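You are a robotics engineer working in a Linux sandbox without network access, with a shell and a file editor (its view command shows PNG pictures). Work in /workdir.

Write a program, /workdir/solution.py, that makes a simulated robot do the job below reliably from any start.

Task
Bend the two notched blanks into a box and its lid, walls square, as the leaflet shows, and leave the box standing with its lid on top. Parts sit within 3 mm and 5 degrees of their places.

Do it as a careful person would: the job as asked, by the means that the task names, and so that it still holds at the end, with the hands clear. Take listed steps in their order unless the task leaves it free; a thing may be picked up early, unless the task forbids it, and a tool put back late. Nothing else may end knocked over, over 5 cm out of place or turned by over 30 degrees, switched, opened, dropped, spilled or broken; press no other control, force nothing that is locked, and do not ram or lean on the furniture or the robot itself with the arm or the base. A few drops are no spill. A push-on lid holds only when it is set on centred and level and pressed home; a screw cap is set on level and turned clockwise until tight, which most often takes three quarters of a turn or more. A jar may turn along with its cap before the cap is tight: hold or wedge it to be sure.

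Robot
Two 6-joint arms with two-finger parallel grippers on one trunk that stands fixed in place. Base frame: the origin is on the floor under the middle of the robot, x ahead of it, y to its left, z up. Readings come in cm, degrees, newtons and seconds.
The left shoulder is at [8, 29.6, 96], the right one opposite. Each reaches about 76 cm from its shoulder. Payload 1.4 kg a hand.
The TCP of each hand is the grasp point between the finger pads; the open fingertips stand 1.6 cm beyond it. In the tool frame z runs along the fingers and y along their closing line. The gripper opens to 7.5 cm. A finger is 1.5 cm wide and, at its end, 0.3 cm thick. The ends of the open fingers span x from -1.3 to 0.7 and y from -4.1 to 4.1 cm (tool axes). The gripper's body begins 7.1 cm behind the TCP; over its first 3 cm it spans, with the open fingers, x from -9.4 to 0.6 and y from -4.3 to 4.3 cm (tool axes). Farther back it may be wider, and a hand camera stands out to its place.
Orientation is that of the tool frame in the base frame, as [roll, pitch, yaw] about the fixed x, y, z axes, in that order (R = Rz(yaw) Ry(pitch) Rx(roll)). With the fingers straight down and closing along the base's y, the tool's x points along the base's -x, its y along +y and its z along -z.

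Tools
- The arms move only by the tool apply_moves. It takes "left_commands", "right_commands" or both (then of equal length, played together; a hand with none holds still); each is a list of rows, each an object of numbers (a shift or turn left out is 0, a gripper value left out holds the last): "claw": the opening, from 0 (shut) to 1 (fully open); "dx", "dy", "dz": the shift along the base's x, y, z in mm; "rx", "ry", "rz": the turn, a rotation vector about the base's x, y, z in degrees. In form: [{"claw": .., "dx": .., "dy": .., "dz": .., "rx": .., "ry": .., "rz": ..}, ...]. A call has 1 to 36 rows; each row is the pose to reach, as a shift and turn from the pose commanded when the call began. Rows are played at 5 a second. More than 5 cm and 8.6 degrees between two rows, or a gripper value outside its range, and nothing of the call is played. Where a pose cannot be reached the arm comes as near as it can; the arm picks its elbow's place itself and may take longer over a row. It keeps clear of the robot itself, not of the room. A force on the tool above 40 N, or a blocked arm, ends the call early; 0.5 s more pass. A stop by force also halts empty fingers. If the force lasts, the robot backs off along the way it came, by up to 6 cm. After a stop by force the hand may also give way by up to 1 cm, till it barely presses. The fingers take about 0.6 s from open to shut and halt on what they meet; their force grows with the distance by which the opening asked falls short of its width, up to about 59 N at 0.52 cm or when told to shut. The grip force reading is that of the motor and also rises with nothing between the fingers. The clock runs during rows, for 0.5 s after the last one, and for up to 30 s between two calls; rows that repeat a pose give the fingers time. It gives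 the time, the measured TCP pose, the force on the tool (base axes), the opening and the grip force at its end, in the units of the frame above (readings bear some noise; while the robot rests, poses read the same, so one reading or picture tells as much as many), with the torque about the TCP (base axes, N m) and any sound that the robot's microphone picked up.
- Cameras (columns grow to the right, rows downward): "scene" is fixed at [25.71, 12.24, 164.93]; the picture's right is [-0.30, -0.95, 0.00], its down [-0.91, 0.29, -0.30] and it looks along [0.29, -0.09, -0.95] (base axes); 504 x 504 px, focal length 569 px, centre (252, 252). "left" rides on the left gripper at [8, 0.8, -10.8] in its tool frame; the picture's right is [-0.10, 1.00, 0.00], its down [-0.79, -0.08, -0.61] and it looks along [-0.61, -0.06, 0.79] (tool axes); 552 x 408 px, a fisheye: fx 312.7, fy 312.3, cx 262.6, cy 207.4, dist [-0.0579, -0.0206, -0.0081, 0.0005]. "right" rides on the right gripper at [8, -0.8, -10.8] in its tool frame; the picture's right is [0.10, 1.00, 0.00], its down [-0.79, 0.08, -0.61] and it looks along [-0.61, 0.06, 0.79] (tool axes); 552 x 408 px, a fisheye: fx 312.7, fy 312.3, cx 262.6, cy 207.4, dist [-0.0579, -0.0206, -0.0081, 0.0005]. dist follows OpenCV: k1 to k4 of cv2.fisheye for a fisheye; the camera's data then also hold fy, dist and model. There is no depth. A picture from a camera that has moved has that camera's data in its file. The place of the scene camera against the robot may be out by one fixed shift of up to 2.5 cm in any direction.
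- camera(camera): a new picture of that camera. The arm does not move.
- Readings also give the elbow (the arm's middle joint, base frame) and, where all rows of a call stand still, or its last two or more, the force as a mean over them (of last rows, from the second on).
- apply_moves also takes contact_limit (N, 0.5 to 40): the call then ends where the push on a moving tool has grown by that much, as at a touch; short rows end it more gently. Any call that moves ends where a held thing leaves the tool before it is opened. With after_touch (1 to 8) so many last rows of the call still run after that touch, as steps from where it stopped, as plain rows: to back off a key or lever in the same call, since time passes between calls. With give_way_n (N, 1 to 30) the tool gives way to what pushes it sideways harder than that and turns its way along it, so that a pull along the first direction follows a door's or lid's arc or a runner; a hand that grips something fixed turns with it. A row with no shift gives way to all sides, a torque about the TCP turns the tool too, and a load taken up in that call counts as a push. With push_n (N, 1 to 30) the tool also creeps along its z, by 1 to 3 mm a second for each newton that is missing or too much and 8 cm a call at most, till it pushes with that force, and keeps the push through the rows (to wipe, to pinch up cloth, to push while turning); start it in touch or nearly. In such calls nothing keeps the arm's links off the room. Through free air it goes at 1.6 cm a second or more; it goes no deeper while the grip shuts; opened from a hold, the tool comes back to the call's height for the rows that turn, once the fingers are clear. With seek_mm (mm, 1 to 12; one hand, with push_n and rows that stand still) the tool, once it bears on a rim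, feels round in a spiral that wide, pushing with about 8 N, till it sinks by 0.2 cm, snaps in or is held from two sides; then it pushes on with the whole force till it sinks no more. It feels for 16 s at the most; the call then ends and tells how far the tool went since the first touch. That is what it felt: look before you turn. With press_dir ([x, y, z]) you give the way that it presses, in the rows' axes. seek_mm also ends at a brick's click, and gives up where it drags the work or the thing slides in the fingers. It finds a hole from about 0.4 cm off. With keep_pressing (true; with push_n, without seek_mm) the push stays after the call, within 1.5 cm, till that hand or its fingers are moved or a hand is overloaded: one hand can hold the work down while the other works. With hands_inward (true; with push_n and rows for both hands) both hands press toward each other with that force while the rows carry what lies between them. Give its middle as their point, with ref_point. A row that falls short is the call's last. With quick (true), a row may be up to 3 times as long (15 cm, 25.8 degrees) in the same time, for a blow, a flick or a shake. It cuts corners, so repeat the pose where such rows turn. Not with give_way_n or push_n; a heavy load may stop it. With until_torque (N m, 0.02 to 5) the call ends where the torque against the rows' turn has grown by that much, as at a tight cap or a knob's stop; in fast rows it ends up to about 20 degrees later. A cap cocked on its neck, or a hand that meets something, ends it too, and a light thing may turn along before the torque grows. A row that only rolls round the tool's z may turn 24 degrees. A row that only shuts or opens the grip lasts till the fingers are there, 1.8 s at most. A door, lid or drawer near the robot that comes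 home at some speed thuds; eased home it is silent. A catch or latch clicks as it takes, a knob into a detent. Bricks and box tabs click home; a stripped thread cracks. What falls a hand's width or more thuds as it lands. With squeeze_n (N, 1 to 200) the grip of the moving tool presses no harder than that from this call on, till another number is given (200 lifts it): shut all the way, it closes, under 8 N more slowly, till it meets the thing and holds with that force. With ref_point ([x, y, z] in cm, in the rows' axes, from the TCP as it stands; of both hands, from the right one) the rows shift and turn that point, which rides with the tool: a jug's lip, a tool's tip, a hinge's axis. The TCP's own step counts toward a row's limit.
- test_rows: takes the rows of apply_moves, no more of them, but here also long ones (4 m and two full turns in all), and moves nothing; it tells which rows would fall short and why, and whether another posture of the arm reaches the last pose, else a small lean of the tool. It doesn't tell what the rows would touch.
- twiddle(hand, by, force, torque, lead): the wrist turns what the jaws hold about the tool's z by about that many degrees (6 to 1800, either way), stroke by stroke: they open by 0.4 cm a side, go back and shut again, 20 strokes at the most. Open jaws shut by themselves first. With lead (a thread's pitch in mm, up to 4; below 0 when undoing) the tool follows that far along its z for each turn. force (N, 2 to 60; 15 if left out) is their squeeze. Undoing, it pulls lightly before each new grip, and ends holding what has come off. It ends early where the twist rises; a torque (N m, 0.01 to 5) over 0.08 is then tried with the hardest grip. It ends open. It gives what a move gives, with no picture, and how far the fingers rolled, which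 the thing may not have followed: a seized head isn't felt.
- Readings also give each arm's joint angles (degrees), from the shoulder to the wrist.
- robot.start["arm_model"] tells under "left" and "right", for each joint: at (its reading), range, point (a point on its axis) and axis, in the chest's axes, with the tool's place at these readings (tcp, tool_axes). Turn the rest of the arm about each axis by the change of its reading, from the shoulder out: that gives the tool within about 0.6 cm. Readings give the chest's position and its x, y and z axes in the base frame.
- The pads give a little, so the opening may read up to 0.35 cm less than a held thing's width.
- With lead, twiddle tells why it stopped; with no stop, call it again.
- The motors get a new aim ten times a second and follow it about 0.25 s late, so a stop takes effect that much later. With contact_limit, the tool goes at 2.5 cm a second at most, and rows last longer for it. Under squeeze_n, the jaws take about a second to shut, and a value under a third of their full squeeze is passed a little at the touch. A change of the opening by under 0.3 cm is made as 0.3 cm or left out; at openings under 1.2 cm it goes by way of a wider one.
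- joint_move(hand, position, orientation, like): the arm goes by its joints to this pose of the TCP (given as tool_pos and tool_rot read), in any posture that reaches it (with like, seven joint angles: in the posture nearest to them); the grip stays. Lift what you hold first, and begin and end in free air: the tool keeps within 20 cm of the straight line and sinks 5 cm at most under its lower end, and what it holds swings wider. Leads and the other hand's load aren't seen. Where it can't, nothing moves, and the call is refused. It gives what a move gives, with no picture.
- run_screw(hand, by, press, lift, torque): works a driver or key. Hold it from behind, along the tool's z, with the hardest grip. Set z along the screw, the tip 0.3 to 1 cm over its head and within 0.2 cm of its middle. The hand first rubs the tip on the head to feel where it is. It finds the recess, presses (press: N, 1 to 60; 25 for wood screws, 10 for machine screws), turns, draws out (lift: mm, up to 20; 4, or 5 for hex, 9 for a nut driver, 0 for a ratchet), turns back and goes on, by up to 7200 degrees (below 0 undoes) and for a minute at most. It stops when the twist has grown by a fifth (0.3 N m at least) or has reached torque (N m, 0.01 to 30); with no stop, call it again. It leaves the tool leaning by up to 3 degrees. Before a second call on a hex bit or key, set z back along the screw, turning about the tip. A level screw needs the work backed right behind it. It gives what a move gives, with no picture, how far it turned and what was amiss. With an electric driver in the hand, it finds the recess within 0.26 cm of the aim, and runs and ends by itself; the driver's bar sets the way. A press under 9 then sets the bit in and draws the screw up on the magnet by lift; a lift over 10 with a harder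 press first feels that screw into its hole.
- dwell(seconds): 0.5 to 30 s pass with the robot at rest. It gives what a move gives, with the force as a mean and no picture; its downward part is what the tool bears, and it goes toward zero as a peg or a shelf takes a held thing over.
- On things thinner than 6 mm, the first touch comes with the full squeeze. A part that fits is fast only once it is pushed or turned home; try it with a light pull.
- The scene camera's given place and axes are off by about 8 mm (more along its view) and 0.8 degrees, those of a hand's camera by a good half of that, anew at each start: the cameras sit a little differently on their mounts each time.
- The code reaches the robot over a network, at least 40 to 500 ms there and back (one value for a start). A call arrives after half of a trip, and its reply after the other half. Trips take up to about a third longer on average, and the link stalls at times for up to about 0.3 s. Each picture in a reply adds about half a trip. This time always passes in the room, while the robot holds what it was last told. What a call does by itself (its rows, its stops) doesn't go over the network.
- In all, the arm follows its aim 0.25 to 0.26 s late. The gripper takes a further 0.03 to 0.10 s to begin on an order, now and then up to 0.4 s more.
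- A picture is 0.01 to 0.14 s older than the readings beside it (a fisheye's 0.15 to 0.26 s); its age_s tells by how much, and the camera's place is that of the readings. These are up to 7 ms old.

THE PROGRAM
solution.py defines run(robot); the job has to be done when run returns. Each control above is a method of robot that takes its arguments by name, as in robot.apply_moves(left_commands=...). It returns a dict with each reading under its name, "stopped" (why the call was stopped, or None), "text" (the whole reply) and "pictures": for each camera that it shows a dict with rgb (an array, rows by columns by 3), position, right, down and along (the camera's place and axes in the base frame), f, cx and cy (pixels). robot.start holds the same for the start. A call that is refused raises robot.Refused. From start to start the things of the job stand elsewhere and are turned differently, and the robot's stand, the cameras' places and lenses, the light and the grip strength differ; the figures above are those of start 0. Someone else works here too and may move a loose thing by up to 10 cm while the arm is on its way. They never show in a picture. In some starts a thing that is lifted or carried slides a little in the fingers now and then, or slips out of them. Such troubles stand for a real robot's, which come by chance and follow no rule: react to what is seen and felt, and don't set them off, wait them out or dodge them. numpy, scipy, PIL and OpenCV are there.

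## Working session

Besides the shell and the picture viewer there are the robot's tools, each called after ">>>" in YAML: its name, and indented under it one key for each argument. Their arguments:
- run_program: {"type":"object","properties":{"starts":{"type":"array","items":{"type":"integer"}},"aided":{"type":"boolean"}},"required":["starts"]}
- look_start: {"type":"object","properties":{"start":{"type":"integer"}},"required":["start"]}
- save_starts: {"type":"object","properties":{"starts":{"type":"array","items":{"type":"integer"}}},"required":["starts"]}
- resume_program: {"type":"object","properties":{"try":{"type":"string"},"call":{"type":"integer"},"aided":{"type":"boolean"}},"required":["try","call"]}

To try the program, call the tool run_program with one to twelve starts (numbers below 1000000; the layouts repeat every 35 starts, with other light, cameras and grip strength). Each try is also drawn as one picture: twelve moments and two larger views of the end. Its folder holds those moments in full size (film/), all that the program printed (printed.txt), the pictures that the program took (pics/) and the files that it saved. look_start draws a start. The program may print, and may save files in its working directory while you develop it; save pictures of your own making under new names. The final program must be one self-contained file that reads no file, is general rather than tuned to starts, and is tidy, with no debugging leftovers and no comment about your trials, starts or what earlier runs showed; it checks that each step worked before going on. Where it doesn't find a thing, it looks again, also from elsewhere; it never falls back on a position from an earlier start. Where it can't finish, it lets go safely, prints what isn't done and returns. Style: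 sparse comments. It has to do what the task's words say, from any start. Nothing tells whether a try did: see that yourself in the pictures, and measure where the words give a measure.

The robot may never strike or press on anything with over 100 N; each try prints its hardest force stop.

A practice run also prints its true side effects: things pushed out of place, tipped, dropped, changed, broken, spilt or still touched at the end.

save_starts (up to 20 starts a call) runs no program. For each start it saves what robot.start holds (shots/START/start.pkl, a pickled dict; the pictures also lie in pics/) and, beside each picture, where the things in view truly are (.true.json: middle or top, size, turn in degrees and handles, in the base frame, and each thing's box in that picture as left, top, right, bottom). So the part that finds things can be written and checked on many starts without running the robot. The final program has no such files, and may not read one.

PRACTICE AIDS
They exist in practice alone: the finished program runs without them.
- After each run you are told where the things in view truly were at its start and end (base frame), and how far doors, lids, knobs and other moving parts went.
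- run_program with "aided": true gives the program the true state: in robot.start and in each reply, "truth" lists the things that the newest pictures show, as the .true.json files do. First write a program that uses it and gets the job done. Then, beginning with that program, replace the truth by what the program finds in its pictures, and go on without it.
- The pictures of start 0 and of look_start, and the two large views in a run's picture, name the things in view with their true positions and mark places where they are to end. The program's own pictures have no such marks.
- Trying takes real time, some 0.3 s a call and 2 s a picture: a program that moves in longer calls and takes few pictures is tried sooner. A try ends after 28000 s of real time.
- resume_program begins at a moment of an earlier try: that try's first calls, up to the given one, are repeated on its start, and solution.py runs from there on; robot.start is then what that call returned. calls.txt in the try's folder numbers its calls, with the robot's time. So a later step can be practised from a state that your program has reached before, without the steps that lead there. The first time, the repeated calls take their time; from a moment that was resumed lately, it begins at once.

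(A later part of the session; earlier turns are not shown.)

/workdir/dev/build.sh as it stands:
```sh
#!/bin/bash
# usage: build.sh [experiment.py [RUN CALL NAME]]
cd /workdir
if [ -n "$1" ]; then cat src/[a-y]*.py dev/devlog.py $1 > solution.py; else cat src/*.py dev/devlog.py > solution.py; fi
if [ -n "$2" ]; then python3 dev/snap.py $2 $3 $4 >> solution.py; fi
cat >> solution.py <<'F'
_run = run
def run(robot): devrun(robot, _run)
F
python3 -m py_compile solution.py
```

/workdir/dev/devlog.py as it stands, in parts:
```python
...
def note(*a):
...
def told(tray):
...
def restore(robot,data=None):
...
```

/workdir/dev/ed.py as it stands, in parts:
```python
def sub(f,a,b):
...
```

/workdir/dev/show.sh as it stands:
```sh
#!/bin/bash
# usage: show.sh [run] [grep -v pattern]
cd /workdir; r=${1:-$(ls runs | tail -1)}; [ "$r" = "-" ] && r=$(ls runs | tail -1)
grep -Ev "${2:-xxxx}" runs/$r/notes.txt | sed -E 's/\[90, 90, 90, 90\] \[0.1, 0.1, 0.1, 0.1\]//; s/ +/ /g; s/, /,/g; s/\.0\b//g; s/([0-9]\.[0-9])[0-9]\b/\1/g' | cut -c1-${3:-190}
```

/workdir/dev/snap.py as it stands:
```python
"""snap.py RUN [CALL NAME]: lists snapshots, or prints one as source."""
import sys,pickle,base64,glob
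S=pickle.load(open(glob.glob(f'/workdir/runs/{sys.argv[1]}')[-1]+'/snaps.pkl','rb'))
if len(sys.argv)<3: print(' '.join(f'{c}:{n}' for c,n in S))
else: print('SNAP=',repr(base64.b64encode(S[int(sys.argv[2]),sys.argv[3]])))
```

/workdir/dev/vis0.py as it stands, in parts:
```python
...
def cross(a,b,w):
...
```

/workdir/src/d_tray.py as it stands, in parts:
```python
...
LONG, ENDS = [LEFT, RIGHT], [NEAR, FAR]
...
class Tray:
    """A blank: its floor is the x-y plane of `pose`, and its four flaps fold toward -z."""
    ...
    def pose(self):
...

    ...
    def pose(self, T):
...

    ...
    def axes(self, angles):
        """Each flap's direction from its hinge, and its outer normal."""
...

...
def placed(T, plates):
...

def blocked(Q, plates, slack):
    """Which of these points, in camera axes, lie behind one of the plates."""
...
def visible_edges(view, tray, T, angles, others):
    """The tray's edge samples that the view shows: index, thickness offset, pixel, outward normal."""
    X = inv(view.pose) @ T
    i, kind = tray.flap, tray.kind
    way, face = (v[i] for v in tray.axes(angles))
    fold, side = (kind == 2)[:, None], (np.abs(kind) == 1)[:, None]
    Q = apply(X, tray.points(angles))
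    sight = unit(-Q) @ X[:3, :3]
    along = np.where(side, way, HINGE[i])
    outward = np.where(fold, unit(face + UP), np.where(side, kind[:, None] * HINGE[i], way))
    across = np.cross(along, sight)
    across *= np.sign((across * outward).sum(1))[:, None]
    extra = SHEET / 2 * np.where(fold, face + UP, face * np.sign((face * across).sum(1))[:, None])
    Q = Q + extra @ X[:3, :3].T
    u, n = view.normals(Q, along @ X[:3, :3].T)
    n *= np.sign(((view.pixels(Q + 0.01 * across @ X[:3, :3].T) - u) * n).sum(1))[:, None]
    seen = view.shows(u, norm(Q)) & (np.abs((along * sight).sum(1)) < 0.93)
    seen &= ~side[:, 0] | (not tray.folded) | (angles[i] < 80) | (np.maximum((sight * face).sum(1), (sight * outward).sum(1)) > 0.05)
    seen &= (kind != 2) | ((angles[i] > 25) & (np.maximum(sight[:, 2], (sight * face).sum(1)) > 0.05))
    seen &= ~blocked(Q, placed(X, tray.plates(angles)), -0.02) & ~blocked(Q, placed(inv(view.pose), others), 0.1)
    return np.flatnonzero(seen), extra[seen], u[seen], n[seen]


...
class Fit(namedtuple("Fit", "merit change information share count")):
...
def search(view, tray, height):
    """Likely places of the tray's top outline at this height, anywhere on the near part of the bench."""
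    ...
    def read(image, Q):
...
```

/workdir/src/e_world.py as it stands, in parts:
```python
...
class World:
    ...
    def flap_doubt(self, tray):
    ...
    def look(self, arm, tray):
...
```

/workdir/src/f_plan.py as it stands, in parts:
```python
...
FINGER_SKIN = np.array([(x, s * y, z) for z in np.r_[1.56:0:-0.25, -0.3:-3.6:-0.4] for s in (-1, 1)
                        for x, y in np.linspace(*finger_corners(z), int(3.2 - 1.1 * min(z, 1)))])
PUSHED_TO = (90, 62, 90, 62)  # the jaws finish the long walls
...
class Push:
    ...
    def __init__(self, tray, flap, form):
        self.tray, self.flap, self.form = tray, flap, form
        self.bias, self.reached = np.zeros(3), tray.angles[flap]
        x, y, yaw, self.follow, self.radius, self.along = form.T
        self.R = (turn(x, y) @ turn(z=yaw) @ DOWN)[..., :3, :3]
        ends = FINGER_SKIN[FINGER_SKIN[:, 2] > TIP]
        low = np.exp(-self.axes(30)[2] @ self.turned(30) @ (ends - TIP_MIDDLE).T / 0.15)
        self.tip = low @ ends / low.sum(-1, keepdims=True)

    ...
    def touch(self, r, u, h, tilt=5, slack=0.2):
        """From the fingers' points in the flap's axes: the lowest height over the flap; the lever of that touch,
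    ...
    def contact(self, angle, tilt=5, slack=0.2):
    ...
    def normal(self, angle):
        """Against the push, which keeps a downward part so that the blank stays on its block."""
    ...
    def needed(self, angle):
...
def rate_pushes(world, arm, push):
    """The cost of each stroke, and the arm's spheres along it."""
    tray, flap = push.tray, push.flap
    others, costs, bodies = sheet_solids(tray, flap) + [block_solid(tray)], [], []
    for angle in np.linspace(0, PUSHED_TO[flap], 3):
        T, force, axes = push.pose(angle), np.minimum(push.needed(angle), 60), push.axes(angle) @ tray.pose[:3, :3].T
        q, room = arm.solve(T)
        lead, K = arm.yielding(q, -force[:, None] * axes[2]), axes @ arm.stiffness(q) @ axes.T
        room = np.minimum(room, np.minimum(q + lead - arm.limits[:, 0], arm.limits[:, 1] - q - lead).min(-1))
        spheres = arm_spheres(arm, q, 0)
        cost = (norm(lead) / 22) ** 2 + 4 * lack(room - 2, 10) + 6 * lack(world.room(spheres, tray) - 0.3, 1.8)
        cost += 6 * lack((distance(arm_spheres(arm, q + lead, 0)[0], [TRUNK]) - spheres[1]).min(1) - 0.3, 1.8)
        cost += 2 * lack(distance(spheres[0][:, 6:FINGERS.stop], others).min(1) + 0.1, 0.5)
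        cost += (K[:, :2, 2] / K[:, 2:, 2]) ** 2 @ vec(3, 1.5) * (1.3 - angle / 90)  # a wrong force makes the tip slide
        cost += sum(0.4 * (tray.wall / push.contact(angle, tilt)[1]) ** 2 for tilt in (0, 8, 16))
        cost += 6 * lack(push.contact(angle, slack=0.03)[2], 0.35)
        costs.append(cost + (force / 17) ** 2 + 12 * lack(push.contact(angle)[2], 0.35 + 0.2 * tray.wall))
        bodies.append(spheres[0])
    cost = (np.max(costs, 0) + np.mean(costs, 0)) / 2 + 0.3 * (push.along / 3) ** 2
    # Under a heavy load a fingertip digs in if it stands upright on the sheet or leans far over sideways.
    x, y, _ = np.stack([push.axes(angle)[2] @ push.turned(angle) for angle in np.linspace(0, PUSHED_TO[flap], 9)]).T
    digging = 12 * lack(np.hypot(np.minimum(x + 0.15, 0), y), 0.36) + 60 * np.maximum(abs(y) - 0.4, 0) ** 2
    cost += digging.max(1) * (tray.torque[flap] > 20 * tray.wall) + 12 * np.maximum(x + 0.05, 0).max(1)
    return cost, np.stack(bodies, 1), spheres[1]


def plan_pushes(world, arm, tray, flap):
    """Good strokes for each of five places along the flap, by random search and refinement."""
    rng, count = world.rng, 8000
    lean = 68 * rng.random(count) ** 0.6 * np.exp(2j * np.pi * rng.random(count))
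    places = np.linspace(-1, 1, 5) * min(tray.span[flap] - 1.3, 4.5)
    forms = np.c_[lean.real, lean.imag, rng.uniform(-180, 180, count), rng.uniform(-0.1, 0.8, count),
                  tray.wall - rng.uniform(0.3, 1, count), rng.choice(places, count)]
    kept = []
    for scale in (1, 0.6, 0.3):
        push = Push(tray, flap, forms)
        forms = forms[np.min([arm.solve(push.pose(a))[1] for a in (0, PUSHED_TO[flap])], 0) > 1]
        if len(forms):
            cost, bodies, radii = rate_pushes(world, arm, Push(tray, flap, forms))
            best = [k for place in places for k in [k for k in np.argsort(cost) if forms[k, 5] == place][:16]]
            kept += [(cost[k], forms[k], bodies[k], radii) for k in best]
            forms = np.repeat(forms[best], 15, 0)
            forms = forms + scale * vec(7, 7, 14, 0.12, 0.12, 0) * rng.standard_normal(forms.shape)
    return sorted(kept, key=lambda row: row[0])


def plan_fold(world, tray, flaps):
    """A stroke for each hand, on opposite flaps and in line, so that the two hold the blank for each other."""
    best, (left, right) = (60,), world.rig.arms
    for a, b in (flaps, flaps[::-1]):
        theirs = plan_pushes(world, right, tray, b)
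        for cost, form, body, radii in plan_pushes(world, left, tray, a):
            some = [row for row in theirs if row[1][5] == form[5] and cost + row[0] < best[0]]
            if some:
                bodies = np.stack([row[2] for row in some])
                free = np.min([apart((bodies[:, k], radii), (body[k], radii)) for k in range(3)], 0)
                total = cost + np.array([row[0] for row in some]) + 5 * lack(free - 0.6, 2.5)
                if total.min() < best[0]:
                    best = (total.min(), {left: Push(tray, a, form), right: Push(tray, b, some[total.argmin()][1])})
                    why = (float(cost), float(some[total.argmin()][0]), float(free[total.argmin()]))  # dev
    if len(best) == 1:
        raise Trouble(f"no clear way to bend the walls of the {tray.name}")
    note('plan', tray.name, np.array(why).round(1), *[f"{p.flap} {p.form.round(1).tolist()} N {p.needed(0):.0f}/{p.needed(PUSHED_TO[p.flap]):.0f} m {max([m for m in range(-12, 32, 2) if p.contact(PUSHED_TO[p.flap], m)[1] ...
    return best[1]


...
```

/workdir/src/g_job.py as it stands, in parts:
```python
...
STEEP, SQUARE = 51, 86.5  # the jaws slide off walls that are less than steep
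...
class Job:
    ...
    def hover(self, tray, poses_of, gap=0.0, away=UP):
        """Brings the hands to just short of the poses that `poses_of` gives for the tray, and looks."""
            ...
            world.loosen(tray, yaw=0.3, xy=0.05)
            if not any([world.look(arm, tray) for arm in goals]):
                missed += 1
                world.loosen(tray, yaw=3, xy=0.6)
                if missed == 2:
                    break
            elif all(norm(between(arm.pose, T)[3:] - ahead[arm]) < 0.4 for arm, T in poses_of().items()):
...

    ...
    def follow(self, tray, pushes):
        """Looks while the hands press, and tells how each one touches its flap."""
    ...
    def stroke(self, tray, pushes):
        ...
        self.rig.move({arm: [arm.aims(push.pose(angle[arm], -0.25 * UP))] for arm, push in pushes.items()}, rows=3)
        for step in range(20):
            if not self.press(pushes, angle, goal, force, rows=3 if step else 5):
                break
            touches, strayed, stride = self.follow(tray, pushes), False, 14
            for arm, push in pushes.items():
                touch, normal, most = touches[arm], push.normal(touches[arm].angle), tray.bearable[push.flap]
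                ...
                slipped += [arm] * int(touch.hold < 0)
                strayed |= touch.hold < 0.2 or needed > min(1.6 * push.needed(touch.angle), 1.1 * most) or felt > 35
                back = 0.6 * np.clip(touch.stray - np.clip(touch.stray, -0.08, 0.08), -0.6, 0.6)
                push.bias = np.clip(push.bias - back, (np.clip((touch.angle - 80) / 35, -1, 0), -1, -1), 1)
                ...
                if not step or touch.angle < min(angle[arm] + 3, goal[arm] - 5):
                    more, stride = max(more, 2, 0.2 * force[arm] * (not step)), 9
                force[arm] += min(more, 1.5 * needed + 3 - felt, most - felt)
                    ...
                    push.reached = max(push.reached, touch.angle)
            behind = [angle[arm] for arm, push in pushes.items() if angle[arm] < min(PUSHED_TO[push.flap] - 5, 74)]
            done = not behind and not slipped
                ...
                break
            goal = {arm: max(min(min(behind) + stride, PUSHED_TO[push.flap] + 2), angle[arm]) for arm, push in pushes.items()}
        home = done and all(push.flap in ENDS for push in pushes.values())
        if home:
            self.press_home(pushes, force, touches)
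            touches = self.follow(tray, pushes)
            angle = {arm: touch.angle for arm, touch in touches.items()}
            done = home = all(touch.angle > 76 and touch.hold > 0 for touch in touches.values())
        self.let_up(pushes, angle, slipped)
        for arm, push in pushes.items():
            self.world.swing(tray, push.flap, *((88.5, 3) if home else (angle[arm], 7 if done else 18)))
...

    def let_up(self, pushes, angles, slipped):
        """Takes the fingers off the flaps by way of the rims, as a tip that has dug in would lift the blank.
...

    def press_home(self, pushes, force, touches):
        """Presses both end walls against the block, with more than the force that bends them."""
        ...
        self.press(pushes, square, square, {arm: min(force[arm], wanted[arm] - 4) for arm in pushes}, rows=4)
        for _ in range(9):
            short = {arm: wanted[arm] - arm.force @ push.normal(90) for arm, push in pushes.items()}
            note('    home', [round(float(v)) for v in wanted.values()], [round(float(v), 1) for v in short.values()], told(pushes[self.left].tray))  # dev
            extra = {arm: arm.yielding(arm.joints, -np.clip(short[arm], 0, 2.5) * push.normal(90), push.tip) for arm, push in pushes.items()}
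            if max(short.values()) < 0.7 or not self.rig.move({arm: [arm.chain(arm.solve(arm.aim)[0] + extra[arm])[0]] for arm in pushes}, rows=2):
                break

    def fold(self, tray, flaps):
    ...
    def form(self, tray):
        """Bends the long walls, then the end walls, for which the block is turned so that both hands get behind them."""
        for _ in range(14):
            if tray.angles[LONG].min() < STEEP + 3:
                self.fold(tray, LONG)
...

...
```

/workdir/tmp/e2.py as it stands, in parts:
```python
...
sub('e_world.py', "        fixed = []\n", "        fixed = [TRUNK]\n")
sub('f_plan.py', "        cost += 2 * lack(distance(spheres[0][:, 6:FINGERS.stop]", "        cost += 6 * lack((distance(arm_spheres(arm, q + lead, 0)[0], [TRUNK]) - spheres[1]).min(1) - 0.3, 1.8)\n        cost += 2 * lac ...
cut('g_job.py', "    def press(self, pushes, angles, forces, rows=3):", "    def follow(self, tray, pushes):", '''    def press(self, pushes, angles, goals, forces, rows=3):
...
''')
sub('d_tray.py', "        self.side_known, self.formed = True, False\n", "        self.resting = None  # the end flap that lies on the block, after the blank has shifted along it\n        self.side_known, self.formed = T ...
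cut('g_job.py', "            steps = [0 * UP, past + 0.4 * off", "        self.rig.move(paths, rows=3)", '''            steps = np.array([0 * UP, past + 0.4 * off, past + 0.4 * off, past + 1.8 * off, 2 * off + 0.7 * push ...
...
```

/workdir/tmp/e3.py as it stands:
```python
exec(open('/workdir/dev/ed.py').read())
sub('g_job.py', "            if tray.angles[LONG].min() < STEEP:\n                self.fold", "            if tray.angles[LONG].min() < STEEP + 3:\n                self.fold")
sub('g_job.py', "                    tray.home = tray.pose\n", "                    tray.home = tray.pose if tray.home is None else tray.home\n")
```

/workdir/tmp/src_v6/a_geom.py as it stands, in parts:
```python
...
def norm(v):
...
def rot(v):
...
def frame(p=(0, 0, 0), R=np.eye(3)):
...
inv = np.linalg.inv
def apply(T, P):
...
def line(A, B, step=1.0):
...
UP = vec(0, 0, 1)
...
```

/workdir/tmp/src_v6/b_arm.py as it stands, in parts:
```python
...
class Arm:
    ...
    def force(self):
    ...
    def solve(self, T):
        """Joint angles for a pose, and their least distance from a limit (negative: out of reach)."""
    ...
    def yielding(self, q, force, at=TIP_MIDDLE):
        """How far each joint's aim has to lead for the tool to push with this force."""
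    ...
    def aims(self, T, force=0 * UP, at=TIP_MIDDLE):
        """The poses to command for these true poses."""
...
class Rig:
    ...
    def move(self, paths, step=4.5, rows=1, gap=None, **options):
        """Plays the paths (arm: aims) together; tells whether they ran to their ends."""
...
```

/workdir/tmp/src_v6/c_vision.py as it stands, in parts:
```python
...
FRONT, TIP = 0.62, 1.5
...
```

```bash
cd /workdir; python3 tmp/q1.py 054_start17 81 128 left | tail -9 | cut -c1-190;  python3 tmp/q1.py 054_start17 81 128 right | tail -9 | cut -c1-190; grep "plan lid" runs/054_start17/notes.txt | cut -c1-200
```

```text
109 [-8.35 -0.37 -1.08] [-8. -0.  4.] [-3.  -1.   0.1  3.5 -6.2  3.6] [ 47.1  29.4   0.  117.5  11.8  89.3  76.2]
112 [-8.05 -0.35 -1.19] [-8.  1.  2.] [-4.9 -1.6 -0.1  3.7 -7.2  5.5] [ 46.6  28.9   0.  120.6   6.   87.7  76.3]
115 [-7.72 -0.33 -1.23] [-11.   1.   2.] [-5.2 -1.8 -0.2  4.4 -9.9  9.3] [ 46.3  28.8   0.  122.6   1.9  86.6  76.6]
118 [-7.17 -0.3  -1.01] [-14.  -1.   2.] [-4.4 -1.6 -0.4  4.6 -8.9 10.1] [ 45.9  28.9   0.  123.7  -1.5  84.9  76.7]
121 [-7.27 -0.32 -1.15] [-10.  -0.   2.] [  3.4   1.4  -0.6  -4.6  11.2 -13.2] [ 45.8  29.    0.  124.2  -2.3  84.6  76.6]
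122 [-7.17 -0.33 -1.07] [-13.   0.   0.] [-2.4 -1.1 -0.   4.  -7.8  8.2] [ 45.7  29.    0.  124.1  -2.3  84.3  76.7]
123 [-7.04 -0.36 -1.08] [-20.  -1.   1.] [-2.4 -1.1 -0.1  3.7 -7.5  8.5] [ 45.7  29.3   0.  123.8  -2.3  84.1  76.7]
124 [-7.04 -0.36 -1.08] [-21.  -2.   3.] [-0. -0.  0.  0. -0. -0.] [ 45.7  29.3   0.  123.8  -2.3  84.1  76.7]
127 [-8.49 -0.17  0.72] [ 5. -0. -2.] [ 16.5   7.8  -0.1 -37.8  74.5 -34.9] [ 44.1  24.    0.  127.6  -2.   83.1  76. ]
109 [ 7.71 -0.48 -1.57] [ 9. -1.  4.] [ 3.3  1.4 -0.1 -3.4  6.2 -0. ] [ -0.9  35.1   0.  116.7  30.8  51.5  -5.8]
112 [ 7.48 -0.58 -1.43] [10. -1.  6.] [ 5.1  2.5 -1.1 -1.7  5.9  6.1] [ -1.9  37.1   0.  115.1  32.9  48.6  -6.8]
115 [ 7.24 -0.48 -1.27] [ 9. -0.  3.] [ 3.5  1.6 -0.5 -0.2  2.8  2. ] [ -2.7  38.7   0.  114.1  34.1  45.6  -8. ]
118 [ 6.92 -0.5  -1.3 ] [12. -0.  3.] [ 3.1  1.4 -0.6 -1.6  3.4  3.1] [ -3.   40.2   0.  113.3  34.9  43.4  -8.8]
121 [ 6.89 -0.49 -1.52] [ 9. -1.  3.] [ 0.7 -0.2  0.3  2.8 -2.9 -5.4] [ -3.4  41.9   0.  112.1  36.1  42.1  -9.9]
122 [ 6.85 -0.48 -1.5 ] [10. -0.  1.] [ 1.1  1.  -0.4 -2.   3.1  3.3] [ -3.5  42.3   0.  111.8  36.5  41.6 -10.2]
123 [ 6.75 -0.49 -1.46] [15.  2.  2.] [ 1.1  1.  -0.4 -1.9  3.   3.4] [ -3.5  42.5   0.  111.8  36.5  41.2 -10.3]
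124 [ 6.74 -0.49 -1.47] [16.  0.  2.] [ 0.4  0.3 -0.1 -0.6  1.   1.1] [ -3.5  42.4   0.  111.9  36.4  41.1 -10.4]
127 [ 9.21 -0.45 -0.24] [ 0.  0. -0.] [ -7.9  -6.6   2.3  18.3 -42.5  -8.2] [ -7.1  41.6   0.  108.7  43.1  42.5 -15.2]
[0] plan lid [7.  7.3 6.3] 1 [-19.2, -29.6, 24.3, 0.2, 1.7, 2.2] N 27/31 m 30 3 [22.9, 25.9, 165.2, 0.2, 1.7, 2.2] N 26/30 m 20
[76] plan lid [ 4.   3.4 12.4] 2 [12.5, -5.3, 101.9, 0.3, 1.7, 0.0] N 11/12 m 18 0 [9.5, 19.6, 81.0, 0.3, 1.7, 0.0] N 11/12 m 30
[141] plan lid [3.6 3.2 6.7] 2 [5.3, -2.7, 91.7, 0.4, 1.8, 0.8] N 12/11 m 30 0 [5.3, 1.6, 91.6, 0.6, 1.8, 0.8] N 11/13 m 30
```

```bash
cd /workdir; rm -rf tmp/src_v7; cp -r src tmp/src_v7; cat > tmp/e1.py <<'E'
exec(open('/workdir/dev/ed.py').read())
sub('d_tray.py','''    seen &= ~blocked(Q, placed(X, tray.plates''','''    seen &= (kind != 0) | tray.folded | ((sight * face).sum(1) > 0.15)  # seen edge on, a rim is mistaken for its fold
    seen &= ~blocked(Q, placed(X, tray.plates''')
sub('g_job.py','''            world.look(arm, tray)
        touches =''','''            world.look(arm, tray)
        for push in pushes.values():
            if world.flap_doubt(tray)[push.flap] < 2.5:
                push.reached = min(push.reached, tray.angles[push.flap] + 3)
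        touches =''')
sub('g_job.py','''        for step in range(20):''','''        for step in range(24):''')
sub('g_job.py','''self.follow(tray, pushes), False, 14
''','''self.follow(tray, pushes), False, np.clip(190 / max(force.values()), 7, 14)
''')
sub('g_job.py','''                strayed |= touch.hold < 0.2 or needed > min(1.6 * push.needed(touch.angle), 1.1 * most) or felt > 35
''','''                strayed |= touch.hold < 0.2 or abs(touch.stray[0]) > tray.wall / 3
                strayed |= needed > min(1.6 * push.needed(touch.angle), 1.1 * most) or felt > 35
''')
sub('g_job.py','''0.2 * force[arm] * (not step)), 9''','''0.2 * force[arm] * (not step)), min(stride, 9)''')
sub('g_job.py','''        self.let_up(pushes, angle, slipped)
''','''        if home:
            self.back_off(pushes)
        else:
            self.let_up(pushes, angle, slipped)
''')
sub('g_job.py','''    def press_home(self''','''    def back_off(self, pushes):
        """Draws the fingers straight back from square walls. A tip that has dug in lags behind; leant further out, it comes free."""
        pressed = {arm: arm.pose for arm in pushes}
        out = {arm: push.tray.pose[:3, :3] @ push.axes(90)[2] for arm, push in pushes.items()}
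        self.rig.move({arm: [arm.aims(T), arm.aims(frame(1.2 * out[arm]) @ T)] for arm, T in pressed.items()}, rows=4)
        for arm, push in pushes.items():
            tip = frame(apply(pressed[arm], push.tip))
            for lean in (20, 30, 12):
                note('    lag', arm.side, float((apply(arm.aim, push.tip) - apply(arm.reading, push.tip)) @ out[arm]), arm.force, told(push.tray))  # dev
                if (apply(arm.aim, push.tip) - apply(arm.reading, push.tip)) @ out[arm] < 0.7:
                    break
                leant = tip @ frame(R=rot(lean * np.cross(UP, out[arm]))) @ inv(tip) @ pressed[arm]
                self.rig.move({arm: arm.aims(np.concatenate([line(pressed[arm], leant), [leant, frame(1.2 * out[arm]) @ leant]]))}, rows=2)
        self.rig.move({arm: [arm.aims(frame(0.8 * out[arm] + 0.7 * push.tray.wall * UP) @ arm.pose)] for arm, push in pushes.items()}, rows=3)

    def press_home(self''')
sub('g_job.py','''        for _ in range(9):
            short''','''        for _ in range(14):
            short''')
sub('g_job.py','''-np.clip(short[arm], 0, 2.5) *''','''-np.clip(0.6 * short[arm], -1.5, 1.5) *''')
sub('g_job.py','''if max(short.values()) < 0.7 or''','''if max(short.values()) < 1 or''')
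sub('f_plan.py','''        ends = FINGER_SKIN[FINGER_SKIN[:, 2] > TIP]''','''        self.sweep = min(tray.angles[flap], 40), PUSHED_TO[flap]
        ends = FINGER_SKIN[FINGER_SKIN[:, 2] > TIP]''')
sub('f_plan.py','''    for angle in np.linspace(0, PUSHED_TO[flap], 3):''','''    for angle in np.linspace(*push.sweep, 3):''')
sub('f_plan.py','''np.linspace(0, PUSHED_TO[flap], 9)]).T''','''np.linspace(*push.sweep, 9)]).T''')
sub('f_plan.py','''for a in (0, PUSHED_TO[flap])]''','''for a in push.sweep]''')
E
python3 tmp/e1.py; cat > dev/x9.py <<'E'
Tray.resting=None
def run(robot):
    job,args=restore(robot)
    tray=job.lid
    for k in range(4):
        if tray.angles[LONG].min() < STEEP+3: job.fold(tray,LONG)
E
dev/build.sh dev/x9.py 050_start12 174 form
```

```text
(no output)
```

>>> resume_program:
  try: "050_start12"
  call: 174
  aided: true

```text
start 12: the program ran to its end; ended at 476 s after 81 calls; force stops 0; side effects: none; picture: runs/057_start12/film.png
truly, at the start (base frame, cm): 
truly, at the end (base frame, cm): wide box blank middle [44.0, 9.7, 80.5], turned 18.0 degrees; narrow lid blank middle [45.7, -4.1, 79.0], turned -9.0 degrees; second long lid flap middle [46.3, -0.8, 78.0], turned to 68.6 degrees (shut 0.0, open 90.0); first long lid flap middle [45.2, -7.6, 78.1], turned to 58.7 degrees (shut 0.0, open 90.0); first long box flap middle [44.8, 7.2, 78.7], turned to 90.7 degrees (shut 0.0, open 90.0); lid forming block middle [45.2, -4.1, 77.5], turned -9.0 degrees; box forming block middle [44.0, 9.7, 78.2], turned 18.0 degrees; second long box flap middle [43.2, 12.3, 78.8], turned to 91.0 degrees (shut 0.0, open 90.0); second end lid flap middle [37.5, -2.8, 79.1], turned to -0.1 degrees (shut 0.0, open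 90.0); second end box flap middle [37.4, 7.6, 78.8], turned to 91.3 degrees (shut 0.0, open 90.0); first end lid flap middle [54.0, -5.4, 79.0], turned to 0.0 degrees (shut 0.0, open 90.0); small tapping hammer middle [43.6, -27.7, 76.9], turned -170.0 degrees; timber baulk middle [68.1, -10.9, 80.5], turned 93.0 degrees; tin box leaflet middle [68.3, -2.9, 99.0], turned -87.0 degrees; lid middle [63.8, -42.8, 91.2], turned 97.0 degrees; square steel offcut middle [42.9, -54.0, 76.3], turned 160.0 degrees
truly, parts that move: second long box flap turns from 0 (shut) to 90 (open) degrees: 91 at the start, 91 to 91 on the way, 91 at the end; first long box flap turns from 0 (shut) to 90 (open) degrees: 90.7 at the start, 90.7 to 90.7 on the way, 90.7 at the end; second end box flap turns from 0 (shut) to 90 (open) degrees: 91.3 at the start, 91.3 to 91.3 on the way, 91.3 at the end; second long lid flap turns from 0 (shut) to 90 (open) degrees: 0 at the start, 0 to 68.6 on the way, 68.6 at the end; second end lid flap turns from 0 (shut) to 90 (open) degrees: 0 at the start, -0.1 to 0 on the way, -0.1 at the end; first end lid flap turns from 0 (shut) to 90 (open) degrees: 0 at the start, 0 to 0 on the way, 0 at the end; first long lid flap turns from 0 (shut) to 90 (open) degrees: 0 at the start, 0 to 58.7 on the way, 58.7 at the end; first end box flap turns from 0 (shut) to 90 (open) degrees: 89.9 at the start, 89.9 to 89.9 on the way, 89.9 at the end
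```

```bash
cd /workdir; dev/show.sh - ' see ' 150 | head -60
```

```text
[0] plan lid [6.9 7. 2.4] 1 [-0.7,-27.8,45.3,0.1,1.7,2.2] N 27/30 m 30 3 [15.9,-27.6,2.3,0.4,1.8,2.2] N 25/29 m 30
[12] l at -0.4 r 1.7 hold 0.6 [-0.1 -0.1] F [ 1. 1. 19.] | [-0. -0. -0. 0.]
[12] r at 1.5 r 2.0 hold 0.4 [ 0.1 -0. ] F [-1. -2. 17.] | [0 0.1 0 0.1] [45.3 -4.2 79] -8 180 [45.2 -4.1 77.5]
[15] l at -0.4 r 1.7 hold 0.6 [-0.1 -0.1] F [ 3. 0. 24.] | [-0. 0. -0. 5.]
[15] r at 5.4 r 2.0 hold 0.4 [ 0.1 -0. ] F [ 1. 0. 24.] | [0 0.2 0 4.5] [45.3 -4.3 79] -8 180 [45.2 -4.1 77.5]
[18] l at 2.9 r 1.7 hold 0.6 [-0.1 -0.1] F [ 3. 1. 29.] | [ 0. 3. -0. 8.]
[18] r at 8.5 r 2.0 hold 0.4 [ 0.1 -0. ] F [-0. -0. 24.] | [0 3.7 -0 7.4] [45.3 -4.3 79] -8 180 [45.2 -4.1 77.5]
[21] l at 10.0 r 1.7 hold 0.7 [-0.1 -0.1] F [ 1. 2. 31.] | [ 0. 10. -0. 14.]
[21] r at 14.8 r 1.7 hold 0.4 [ 0.1 -0. ] F [-1. 1. 25.] | [0 10.4 -0 13.2] [45.3 -4.2 79] -8 180 [45.2 -4.1 77.5]
[24] l at 19.6 r 1.7 hold 0.7 [-0.1 -0.1] F [-2. 1. 31.] | [ 0. 19. -0. 21.]
[24] r at 22.2 r 1.7 hold 0.4 [ 0.1 -0. ] F [-2. 1. 26.] | [0 19.9 -0 20.6] [45.4 -4.2 79] -8 180 [45.2 -4.1 77.5]
[27] l at 25.3 r 1.5 hold 0.7 [-0.1 -0.1] F [-0. 1. 29.] | [ 0. 25. -0. 24.]
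[27] r at 25.4 r 1.7 hold 0.4 [ 0.1 -0. ] F [-0. 1. 25.] | [0 26.7 -0 23.7] [45.4 -4.1 79] -9 180 [45.2 -4.1 77.5]
[30] l at 30.3 r 1.4 hold 0.8 [-0.2 0. ] F [-1. 1. 30.] | [ 0. 32. -0. 30.]
[30] r at 31.2 r 1.7 hold 0.5 [ 0.1 -0. ] F [ 0. 3. 26.] | [0 33.4 -0 29.1] [45.4 -4.1 79] -9 180 [45.2 -4.1 77.5]
[33] l at 36.8 r 1.4 hold 0.8 [-0.2 0. ] F [-2. 2. 32.] | [ 0. 39. -0. 34.]
[33] r at 34.8 r 1.7 hold 0.5 [ 0.1 -0. ] F [ 0. 1. 26.] | [0 39.8 -0 32.4] [45.5 -4.2 79] -9 180 [45.2 -4.1 77.5]
[36] l at 51.6 r 2.3 hold 0.2 [1. 0.5] F [-0. -0. 21.] | [ 0. 47. -0. 38.]
[36] r at 39.7 r 1.7 hold 0.5 [ 0.1 -0.1] F [-1. 1. 26.] | [0 48.8 -0 36.5] [45.5 -4.1 79] -9 180 [45.2 -4.1 77.5]
[37] bent False [0 48.9 -0 36.5] [45.5 -4.1 79] -9 180 [45.2 -4.1 77.5] [ 0. 52. -0. 40.] [-0.2 -0.2] [-0.0 0. ]
[47] plan lid [5.8 6.3 3.9] 1 [20.7,-14.3,36.1,0.7,1.8,0] N 28/28 m 30 3 [12.8,-32.9,-16.5,0.3,1.8,0] N 26/29 m 30
[62] l at 46.9 r 1.7 hold 0.6 [-0. 0.1] F [ 1. 1. 18.] | [-0. 48. -0. 37.]
[62] r at 38.9 r 1.7 hold 0.5 [ 0.1 -0. ] F [-0. -1. 20.] | [0 49 -0 36.7] [45.6 -4.1 79] -9 180 [45.2 -4.1 77.5]
[65] l at 47.3 r 1.7 hold 0.6 [-0. 0.1] F [ 2. 2. 25.] | [-0. 48. -0. 41.]
[65] r at 42.6 r 1.7 hold 0.5 [0.1 0. ] F [-0. 2. 28.] | [0 49.1 -0.1 42.9] [45.6 -4.1 79] -9 180 [45.2 -4.1 77.5]
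[68] l at 47.3 r 1.7 hold 0.6 [-0. 0.1] F [-1. -0. 26.] | [-0. 49. -0. 51.]
[68] r at 52.3 r 1.7 hold 0.5 [0.1 0. ] F [-2. -0. 28.] | [0 49.6 -0.1 51.3] [45.6 -4.1 79] -9 180 [45.2 -4.1 77.5]
[71] l at 54.0 r 1.7 hold 0.6 [-0. 0.1] F [-4. -1. 27.] | [-0. 55. -0. 57.]
[71] r at 55.7 r 1.8 hold 0.5 [0.2 0. ] F [-1. 1. 27.] | [0 55.4 -0.1 52.6] [45.7 -4.1 79] -9 180 [45.2 -4.1 77.5]
[74] l at 55.6 r 1.7 hold 0.6 [-0. 0.1] F [-1. 1. 26.] | [-0. 56. -0. 54.]
[74] r at 57.4 r 1.8 hold 0.5 [ 0.2 -0.1] F [ 1. 1. 26.] | [0 56.6 -0.1 52.7] [45.7 -4.1 79] -9 180 [45.2 -4.1 77.5]
[77] l at 60.1 r 1.7 hold 0.6 [-0. 0.1] F [-2. 2. 28.] | [-0. 61. -0. 54.]
[77] r at 56.3 r 1.8 hold 0.5 [ 0.1 -0. ] F [ 2. 2. 28.] | [0 62 -0.1 54.1] [45.7 -4.1 79] -9 180 [45.2 -4.1 77.5]
[80] l at 66.5 r 1.7 hold 0.8 [-0. 0.1] F [-3. 4. 27.] | [-0. 68. -0. 58.]
[80] r at 59.8 r 1.8 hold 0.5 [ 0.1 -0. ] F [ 2. -2. 29.] | [0 68.5 -0.1 58.6] [45.7 -4.1 79] -9 180 [45.2 -4.1 77.5]
[81] bent True [0 68.6 -0.1 58.7] [45.7 -4.1 79] -9 180 [45.2 -4.1 77.5] [-0. 67. -0. 60.] [ 0. -0.1] [-0.2 0. ]
```

```bash
cd /workdir; cat > tmp/q2.py <<'E'
import re,glob,numpy as np
rows=[]
for f in sorted(glob.glob('/workdir/runs/0[3-9]*/notes.txt')):
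    last={}
    for l in open(f):
        if 'plan ' in l or 'bent' in l: last={}
        if 'plan ' in l: name=l.split()[2]; pl=l
        m=re.search(r'([lr]) at (\S+) r (\S+) hold (\S+) \[(.*?)\] F \[(.*?)\]',l)
        if not m: continue
        s=np.array(m[5].replace(',',' ').split(),float); F=np.array(m[6].replace(',',' ').split(),float); a=float(m[2])
        if m[1] in last:
            a0,s0,F0=last[m[1]]
            if F0[2]>19 and name=='lid' and a0<62: rows.append((f.split('/')[-2],m[1],a0,a,*(s-s0),*F0,*F))
        last[m[1]]=(a,s,F)
print(len(rows))
for r in rows:
    if np.hypot(r[4],r[5])>0.35: print(r[0],r[1],np.round(r[2:],1).tolist())
for side in 'lr':
    A=np.array([r[2:] for r in rows if r[1]==side and np.hypot(r[4],r[5])<0.25])
    print(side,len(A),'F0 mean',A[:,7:10].mean(0).round(1),'sd',A[:,7:10].std(0).round(1),'pct',np.percentile(A[:,7],[2,10,90,98]))
E
python3 tmp/q2.py | head -50
```

```text
446
033_start3 r [62.0, 57.0, -1.9, -0.2, -9.0, -0.0, 26.0, 2.0, 1.0, 18.0]
037_start3 r [30.7, 25.7, -0.9, 0.0, -3.0, -1.0, 23.0, 2.0, 0.0, 14.0]
037_start3 l [25.8, 78.5, 0.5, 1.2, 5.0, 1.0, 24.0, -6.0, -1.0, 10.0]
037_start3 r [47.0, 42.0, -6.0, -0.9, -5.0, -1.0, 24.0, -3.0, -0.0, 2.0]
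044_start18 r [24.8, 19.8, 0.3, 0.3, 1.0, -2.0, 28.0, 9.0, -0.0, 27.0]
050_start12 l [35.3, 30.3, -1.4, -1.6, 1.0, 2.0, 26.0, 6.0, 1.0, 24.0]
050_start12 l [50.3, 50.3, -2.0, -1.7, 4.0, 0.0, 26.0, 4.0, -1.0, 25.0]
050_start12 l [55.8, 51.8, -1.6, -1.7, 1.0, 0.0, 28.0, 4.0, 2.0, 27.0]
050_start17 l [47.2, 42.2, 0.0, 0.8, 5.0, 2.0, 29.0, 8.0, -2.0, 27.0]
050_start5 l [50.0, 50.8, -0.5, -0.9, -0.0, 5.0, 29.0, 3.0, 2.0, 30.0]
053_start12 l [23.8, 44.1, 1.2, 0.7, -1.0, 1.0, 27.0, 2.0, -5.0, 12.0]
053_start12 l [50.8, 50.8, -1.9, -1.4, 1.0, 3.0, 23.0, -2.0, 0.0, 24.0]
053_start12 l [49.0, 50.1, -0.6, -1.0, -0.0, 1.0, 29.0, 1.0, 1.0, 32.0]
057_start12 l [36.9, 51.7, 1.2, 0.5, -2.0, 2.0, 32.0, -0.0, -0.0, 21.0]
l 223 F0 mean [ 1.8  0.5 27.7] sd [3.8 1.9 3.5] pct [-7.56 -2.8   6.   10.  ]
r 203 F0 mean [ 1.7  0.2 27.4] sd [3.  1.7 2.9] pct [-4. -2.  5.  8.]
```

```bash
cd /workdir; cat > tmp/e2.py <<'E'
exec(open('/workdir/dev/ed.py').read())
sub('f_plan.py','''        self.sweep = min(tray.angles[flap], 40), PUSHED_TO[flap]
''','''        self.heavy = tray.torque[flap] > 20 * tray.wall
        self.end = 35 if self.heavy and tray.angles[flap] < 20 else PUSHED_TO[flap]  # one posture can't bear the load all the way
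        self.sweep = min(tray.angles[flap], 40), self.end
''')
sub('f_plan.py','''(tray.torque[flap] > 20 * tray.wall) + 12''','''push.heavy + 12''')
sub('f_plan.py','''p.needed(PUSHED_TO[p.flap]):.0f} m {max([m for m in range(-12, 32, 2) if p.contact(PUSHED_TO[p.flap], m)[1] > 0.6 * tray.wall], default=-99)}" for p in best[1].values()])''','''p.needed(p.end):.0f} lead {[int(norm(a.yielding(a.solve(p.pose(t))[0], p.needed(t) * p.normal(t)))) for t in p.sweep]}" for a, p in best[1].items()])''')
sub('g_job.py','''min(PUSHED_TO[push.flap] - 5, 74)''','''min(push.end - 5, 74)''')
sub('g_job.py','''PUSHED_TO[push.flap] + 2)''','''push.end + 2)''')
E
python3 tmp/e2.py; dev/build.sh dev/x9.py 050_start12 174 form
```

```text
(no output)
```

>>> resume_program:
  try: "050_start12"
  call: 174
  aided: true

```text
start 12: the program ran to its end; ended at 546 s after 117 calls; force stops 0; side effects: none; picture: runs/058_start12/film.png
truly, at the start (base frame, cm): 
truly, at the end (base frame, cm): wide box blank middle [44.0, 9.7, 80.5], turned 18.0 degrees; narrow lid blank middle [45.5, -4.1, 79.0], turned -9.0 degrees; second long lid flap middle [46.0, -0.7, 78.1], turned to 62.6 degrees (shut 0.0, open 90.0); first long lid flap middle [44.9, -7.5, 78.1], turned to 57.7 degrees (shut 0.0, open 90.0); first long box flap middle [44.8, 7.2, 78.7], turned to 90.7 degrees (shut 0.0, open 90.0); lid forming block middle [45.2, -4.1, 77.5], turned -9.0 degrees; box forming block middle [44.0, 9.7, 78.2], turned 18.0 degrees; second end lid flap middle [37.3, -2.7, 79.1], turned to -0.0 degrees (shut 0.0, open 90.0); second end box flap middle [37.4, 7.6, 78.8], turned to 91.3 degrees (shut 0.0, open 90.0); first end box flap middle [50.7, 11.8, 78.7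], turned to 89.9 degrees (shut 0.0, open 90.0); second long box flap middle [43.2, 12.3, 78.8], turned to 91.0 degrees (shut 0.0, open 90.0); first end lid flap middle [53.7, -5.4, 79.0], turned to 0.0 degrees (shut 0.0, open 90.0); small tapping hammer middle [43.6, -27.7, 76.9], turned -170.0 degrees; timber baulk middle [68.1, -10.9, 80.5], turned 93.0 degrees; tin box leaflet middle [68.3, -2.9, 99.0], turned -87.0 degrees; lid middle [63.8, -42.8, 91.2], turned 97.0 degrees
truly, parts that move: second long box flap turns from 0 (shut) to 90 (open) degrees: 91 at the start, 91 to 91 on the way, 91 at the end; first long box flap turns from 0 (shut) to 90 (open) degrees: 90.7 at the start, 90.7 to 90.7 on the way, 90.7 at the end; second end box flap turns from 0 (shut) to 90 (open) degrees: 91.3 at the start, 91.3 to 91.3 on the way, 91.3 at the end; second long lid flap turns from 0 (shut) to 90 (open) degrees: 0 at the start, 0 to 62.6 on the way, 62.6 at the end; second end lid flap turns from 0 (shut) to 90 (open) degrees: 0 at the start, 0 to 0 on the way, -0 at the end; first end lid flap turns from 0 (shut) to 90 (open) degrees: 0 at the start, 0 to 0 on the way, 0 at the end; first long lid flap turns from 0 (shut) to 90 (open) degrees: 0 at the start, 0 to 57.7 on the way, 57.7 at the end; first end box flap turns from 0 (shut) to 90 (open) degrees: 89.9 at the start, 89.9 to 89.9 on the way, 89.9 at the end
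```

```bash
cd /workdir; cat > dev/st.sh <<'E'
#!/bin/bash
# compact stroke log
cd /workdir; r=${1:-$(ls runs | tail -1)}
python3 - "$r" <<'P'
import re,sys
row=''
for l in open(f'/workdir/runs/{sys.argv[1]}/notes.txt'):
    l=re.sub(r' +',' ',l.strip()).replace(', ',',')
    m=re.search(r'([lr]) at (\S+) r (\S+) hold (\S+) \[(.*?)\] F \[(.*?)\] \| \[(.*?)\]',l)
    if m:
        s=[float(v) for v in m[5].split()]; F=[float(v) for v in m[6].split()]
        row+=f"{m[1]}{float(m[2]):.0f}/{F[2]:.0f}N"+(f"!{s[0]:.1f},{s[1]:.1f}" if max(map(abs,s))>0.35 else '')+(' ' if m[1]=='l' else '; ')
    elif re.search('plan |bent|STOP|TROUBLE|lag|squeezed|formed',l):
        if row: print('   ',row); row=''
        print(l[:170])
P
E
chmod +x dev/st.sh; dev/st.sh;  dev/build.sh dev/x9.py 050_start17 211 form
```

```text
[0] plan lid [6.3 5.8 3.4] 1 [3.6,-30.7,51.1,0.5,1.6,-2.2] N 29/28 lead [15,12] 3 [19.5,-3.9,9.8,1.0,1.7,-2.2] N 27/27 lead [8,8]
    l2/21N r3/18N; l2/28N r14/24N; l11/31N r18/23N; l22/30N r20/23N; l24/29N r26/25N; l30/30N r22/23N!0.4,0.0; l29/30N r31/25N; l37/30N r40/25N; 
[43] bent True [0.0 39.1 -0.0 49.4] [45.4 -4.2 79.0] -9.0 180 [45.2 -4.1 77.5] [-0. 37. -0. 40.] [0.14 0. ] [-0.76 0.02]
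[43] plan lid [6. 6.2 3.1] 1 [18.4,-18.1,28.2,0.8,1.8,0.0] N 29/29 lead [10,12] 3 [-2.4,-35.1,-17.3,0.6,1.8,0.0] N 25/29 lead [12,13]
    l37/21N r49/12N; l41/28N r49/19N; l49/26N r52/22N; l52/27N r50/20N; l59/27N r50/22N; l60/27N r51/23N; l60/26N r50/23N; l60/27N r51/22N; l60/27N r52/24N; 
[87] bent False [0.0 62.3 -0.0 51.4] [45.2 -4.1 79.0] -10.0 180 [45.2 -4.1 77.5] [-0. 60. -0. 52.] [0. 0.] [-0.81 0. ]
[97] plan lid [5.9 6.3 4.8] 1 [9.9,-11.8,44.4,0.4,1.8,0.0] N 28/28 lead [10,15] 3 [24.0,-39.3,-24.2,0.3,1.8,0.0] N 26/30 lead [12,12]
    l60/18N r51/16N; l60/25N r57/25N; 
[117] bent True [0.0 62.6 -0.0 57.7] [45.5 -4.1 79.0] -9.0 180 [45.2 -4.1 77.5] [-0. 60. -0. 57.] [0.19 0. ] [-0.11 0. ]
```

>>> resume_program:
  try: "050_start17"
  call: 211
  aided: true

```text
start 17: the program ran to its end; ended at 427 s after 63 calls; force stops 0; side effects: none; picture: runs/059_start17/film.png
truly, at the start (base frame, cm): 
truly, at the end (base frame, cm): wide box blank middle [35.4, 8.1, 80.5], turned -28.0 degrees; narrow lid blank middle [31.3, -12.4, 79.0], turned -39.0 degrees; second long lid flap middle [33.5, -9.8, 78.1], turned to 64.0 degrees (shut 0.0, open 90.0); first long lid flap middle [29.0, -15.3, 78.3], turned to 44.6 degrees (shut 0.0, open 90.0); lid forming block middle [31.3, -12.3, 77.5], turned -39.0 degrees; second end lid flap middle [24.9, -7.1, 79.0], turned to 0.0 degrees (shut 0.0, open 90.0); first end lid flap middle [37.8, -17.7, 79.0], turned to 0.0 degrees (shut 0.0, open 90.0); first long box flap middle [34.1, 5.7, 78.7], turned to 90.9 degrees (shut 0.0, open 90.0); first end box flap middle [41.5, 4.7, 78.7], turned to 91.2 degrees (shut 0.0, open 90.0); box forming block middle [35.4, 8.1, 78.2], turned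 -28.0 degrees; second long box flap middle [36.7, 10.4, 78.6], turned to 90.8 degrees (shut 0.0, open 90.0); second end box flap middle [29.3, 11.4, 78.7], turned to 90.1 degrees (shut 0.0, open 90.0); small tapping hammer middle [38.6, -27.6, 76.9], turned -170.0 degrees; timber baulk middle [63.2, -7.6, 80.5], turned 93.0 degrees; tin box leaflet middle [63.4, 0.4, 99.0], turned -87.0 degrees; square steel offcut middle [31.6, -54.7, 76.2], turned 174.0 degrees
truly, parts that move: first long box flap turns from 0 (shut) to 90 (open) degrees: 90.9 at the start, 90.9 to 90.9 on the way, 90.9 at the end; second long box flap turns from 0 (shut) to 90 (open) degrees: 90.8 at the start, 90.8 to 90.8 on the way, 90.8 at the end; second end box flap turns from 0 (shut) to 90 (open) degrees: 90.1 at the start, 90.1 to 90.1 on the way, 90.1 at the end; second long lid flap turns from 0 (shut) to 90 (open) degrees: 0 at the start, 0 to 64 on the way, 64 at the end; second end lid flap turns from 0 (shut) to 90 (open) degrees: 0 at the start, 0 to 0 on the way, 0 at the end; first long lid flap turns from 0 (shut) to 90 (open) degrees: 0 at the start, 0 to 44.6 on the way, 44.6 at the end; first end lid flap turns from 0 (shut) to 90 (open) degrees: 0 at the start, 0 to 0 on the way, 0 at the end; first end box flap turns from 0 (shut) to 90 (open) degrees: 91.2 at the start, 91.2 to 91.2 on the way, 91.2 at the end
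```

```bash
cd /workdir; dev/st.sh
```

```text
[0] plan lid [5.9 6.8 3. ] 1 [-19.7,-26.4,2.6,0.7,1.7,0.0] N 28/28 lead [14,10] 3 [17.6,26.9,154.0,0.8,1.7,0.0] N 31/31 lead [9,7]
    l-3/23N r-3/25N; l-3/27N r1/28N; l9/30N r7/31N; l16/29N r19/30N; l26/29N r24/30N; l40/30N r37/27N; 
[33] bent True [-0. 40. -0. 37.] [0.05 0. ] [0. 0.]
[33] plan lid [6.7 6.1 3.7] 1 [6.6,-13.1,47.3,0.6,1.7,0.0] N 27/30 lead [7,11] 3 [-8.2,7.4,-16.4,0.7,1.9,0.0] N 26/26 lead [12,12]
    l37/21N r38/10N; l44/27N r43/15N; l49/27N r44/24N; l54/27N r49/24N; l58/27N r57/24N; l61/26N r60/22N!-0.5,-0.3; 
[63] bent True [0.0 64.0 0.0 44.6] [31.3 -12.4 79.0] -39.0 180 [31.3 -12.3 77.5] [-0. 61. -0. 60.] [-0.04 0. ] [-0.26 0.25]
```

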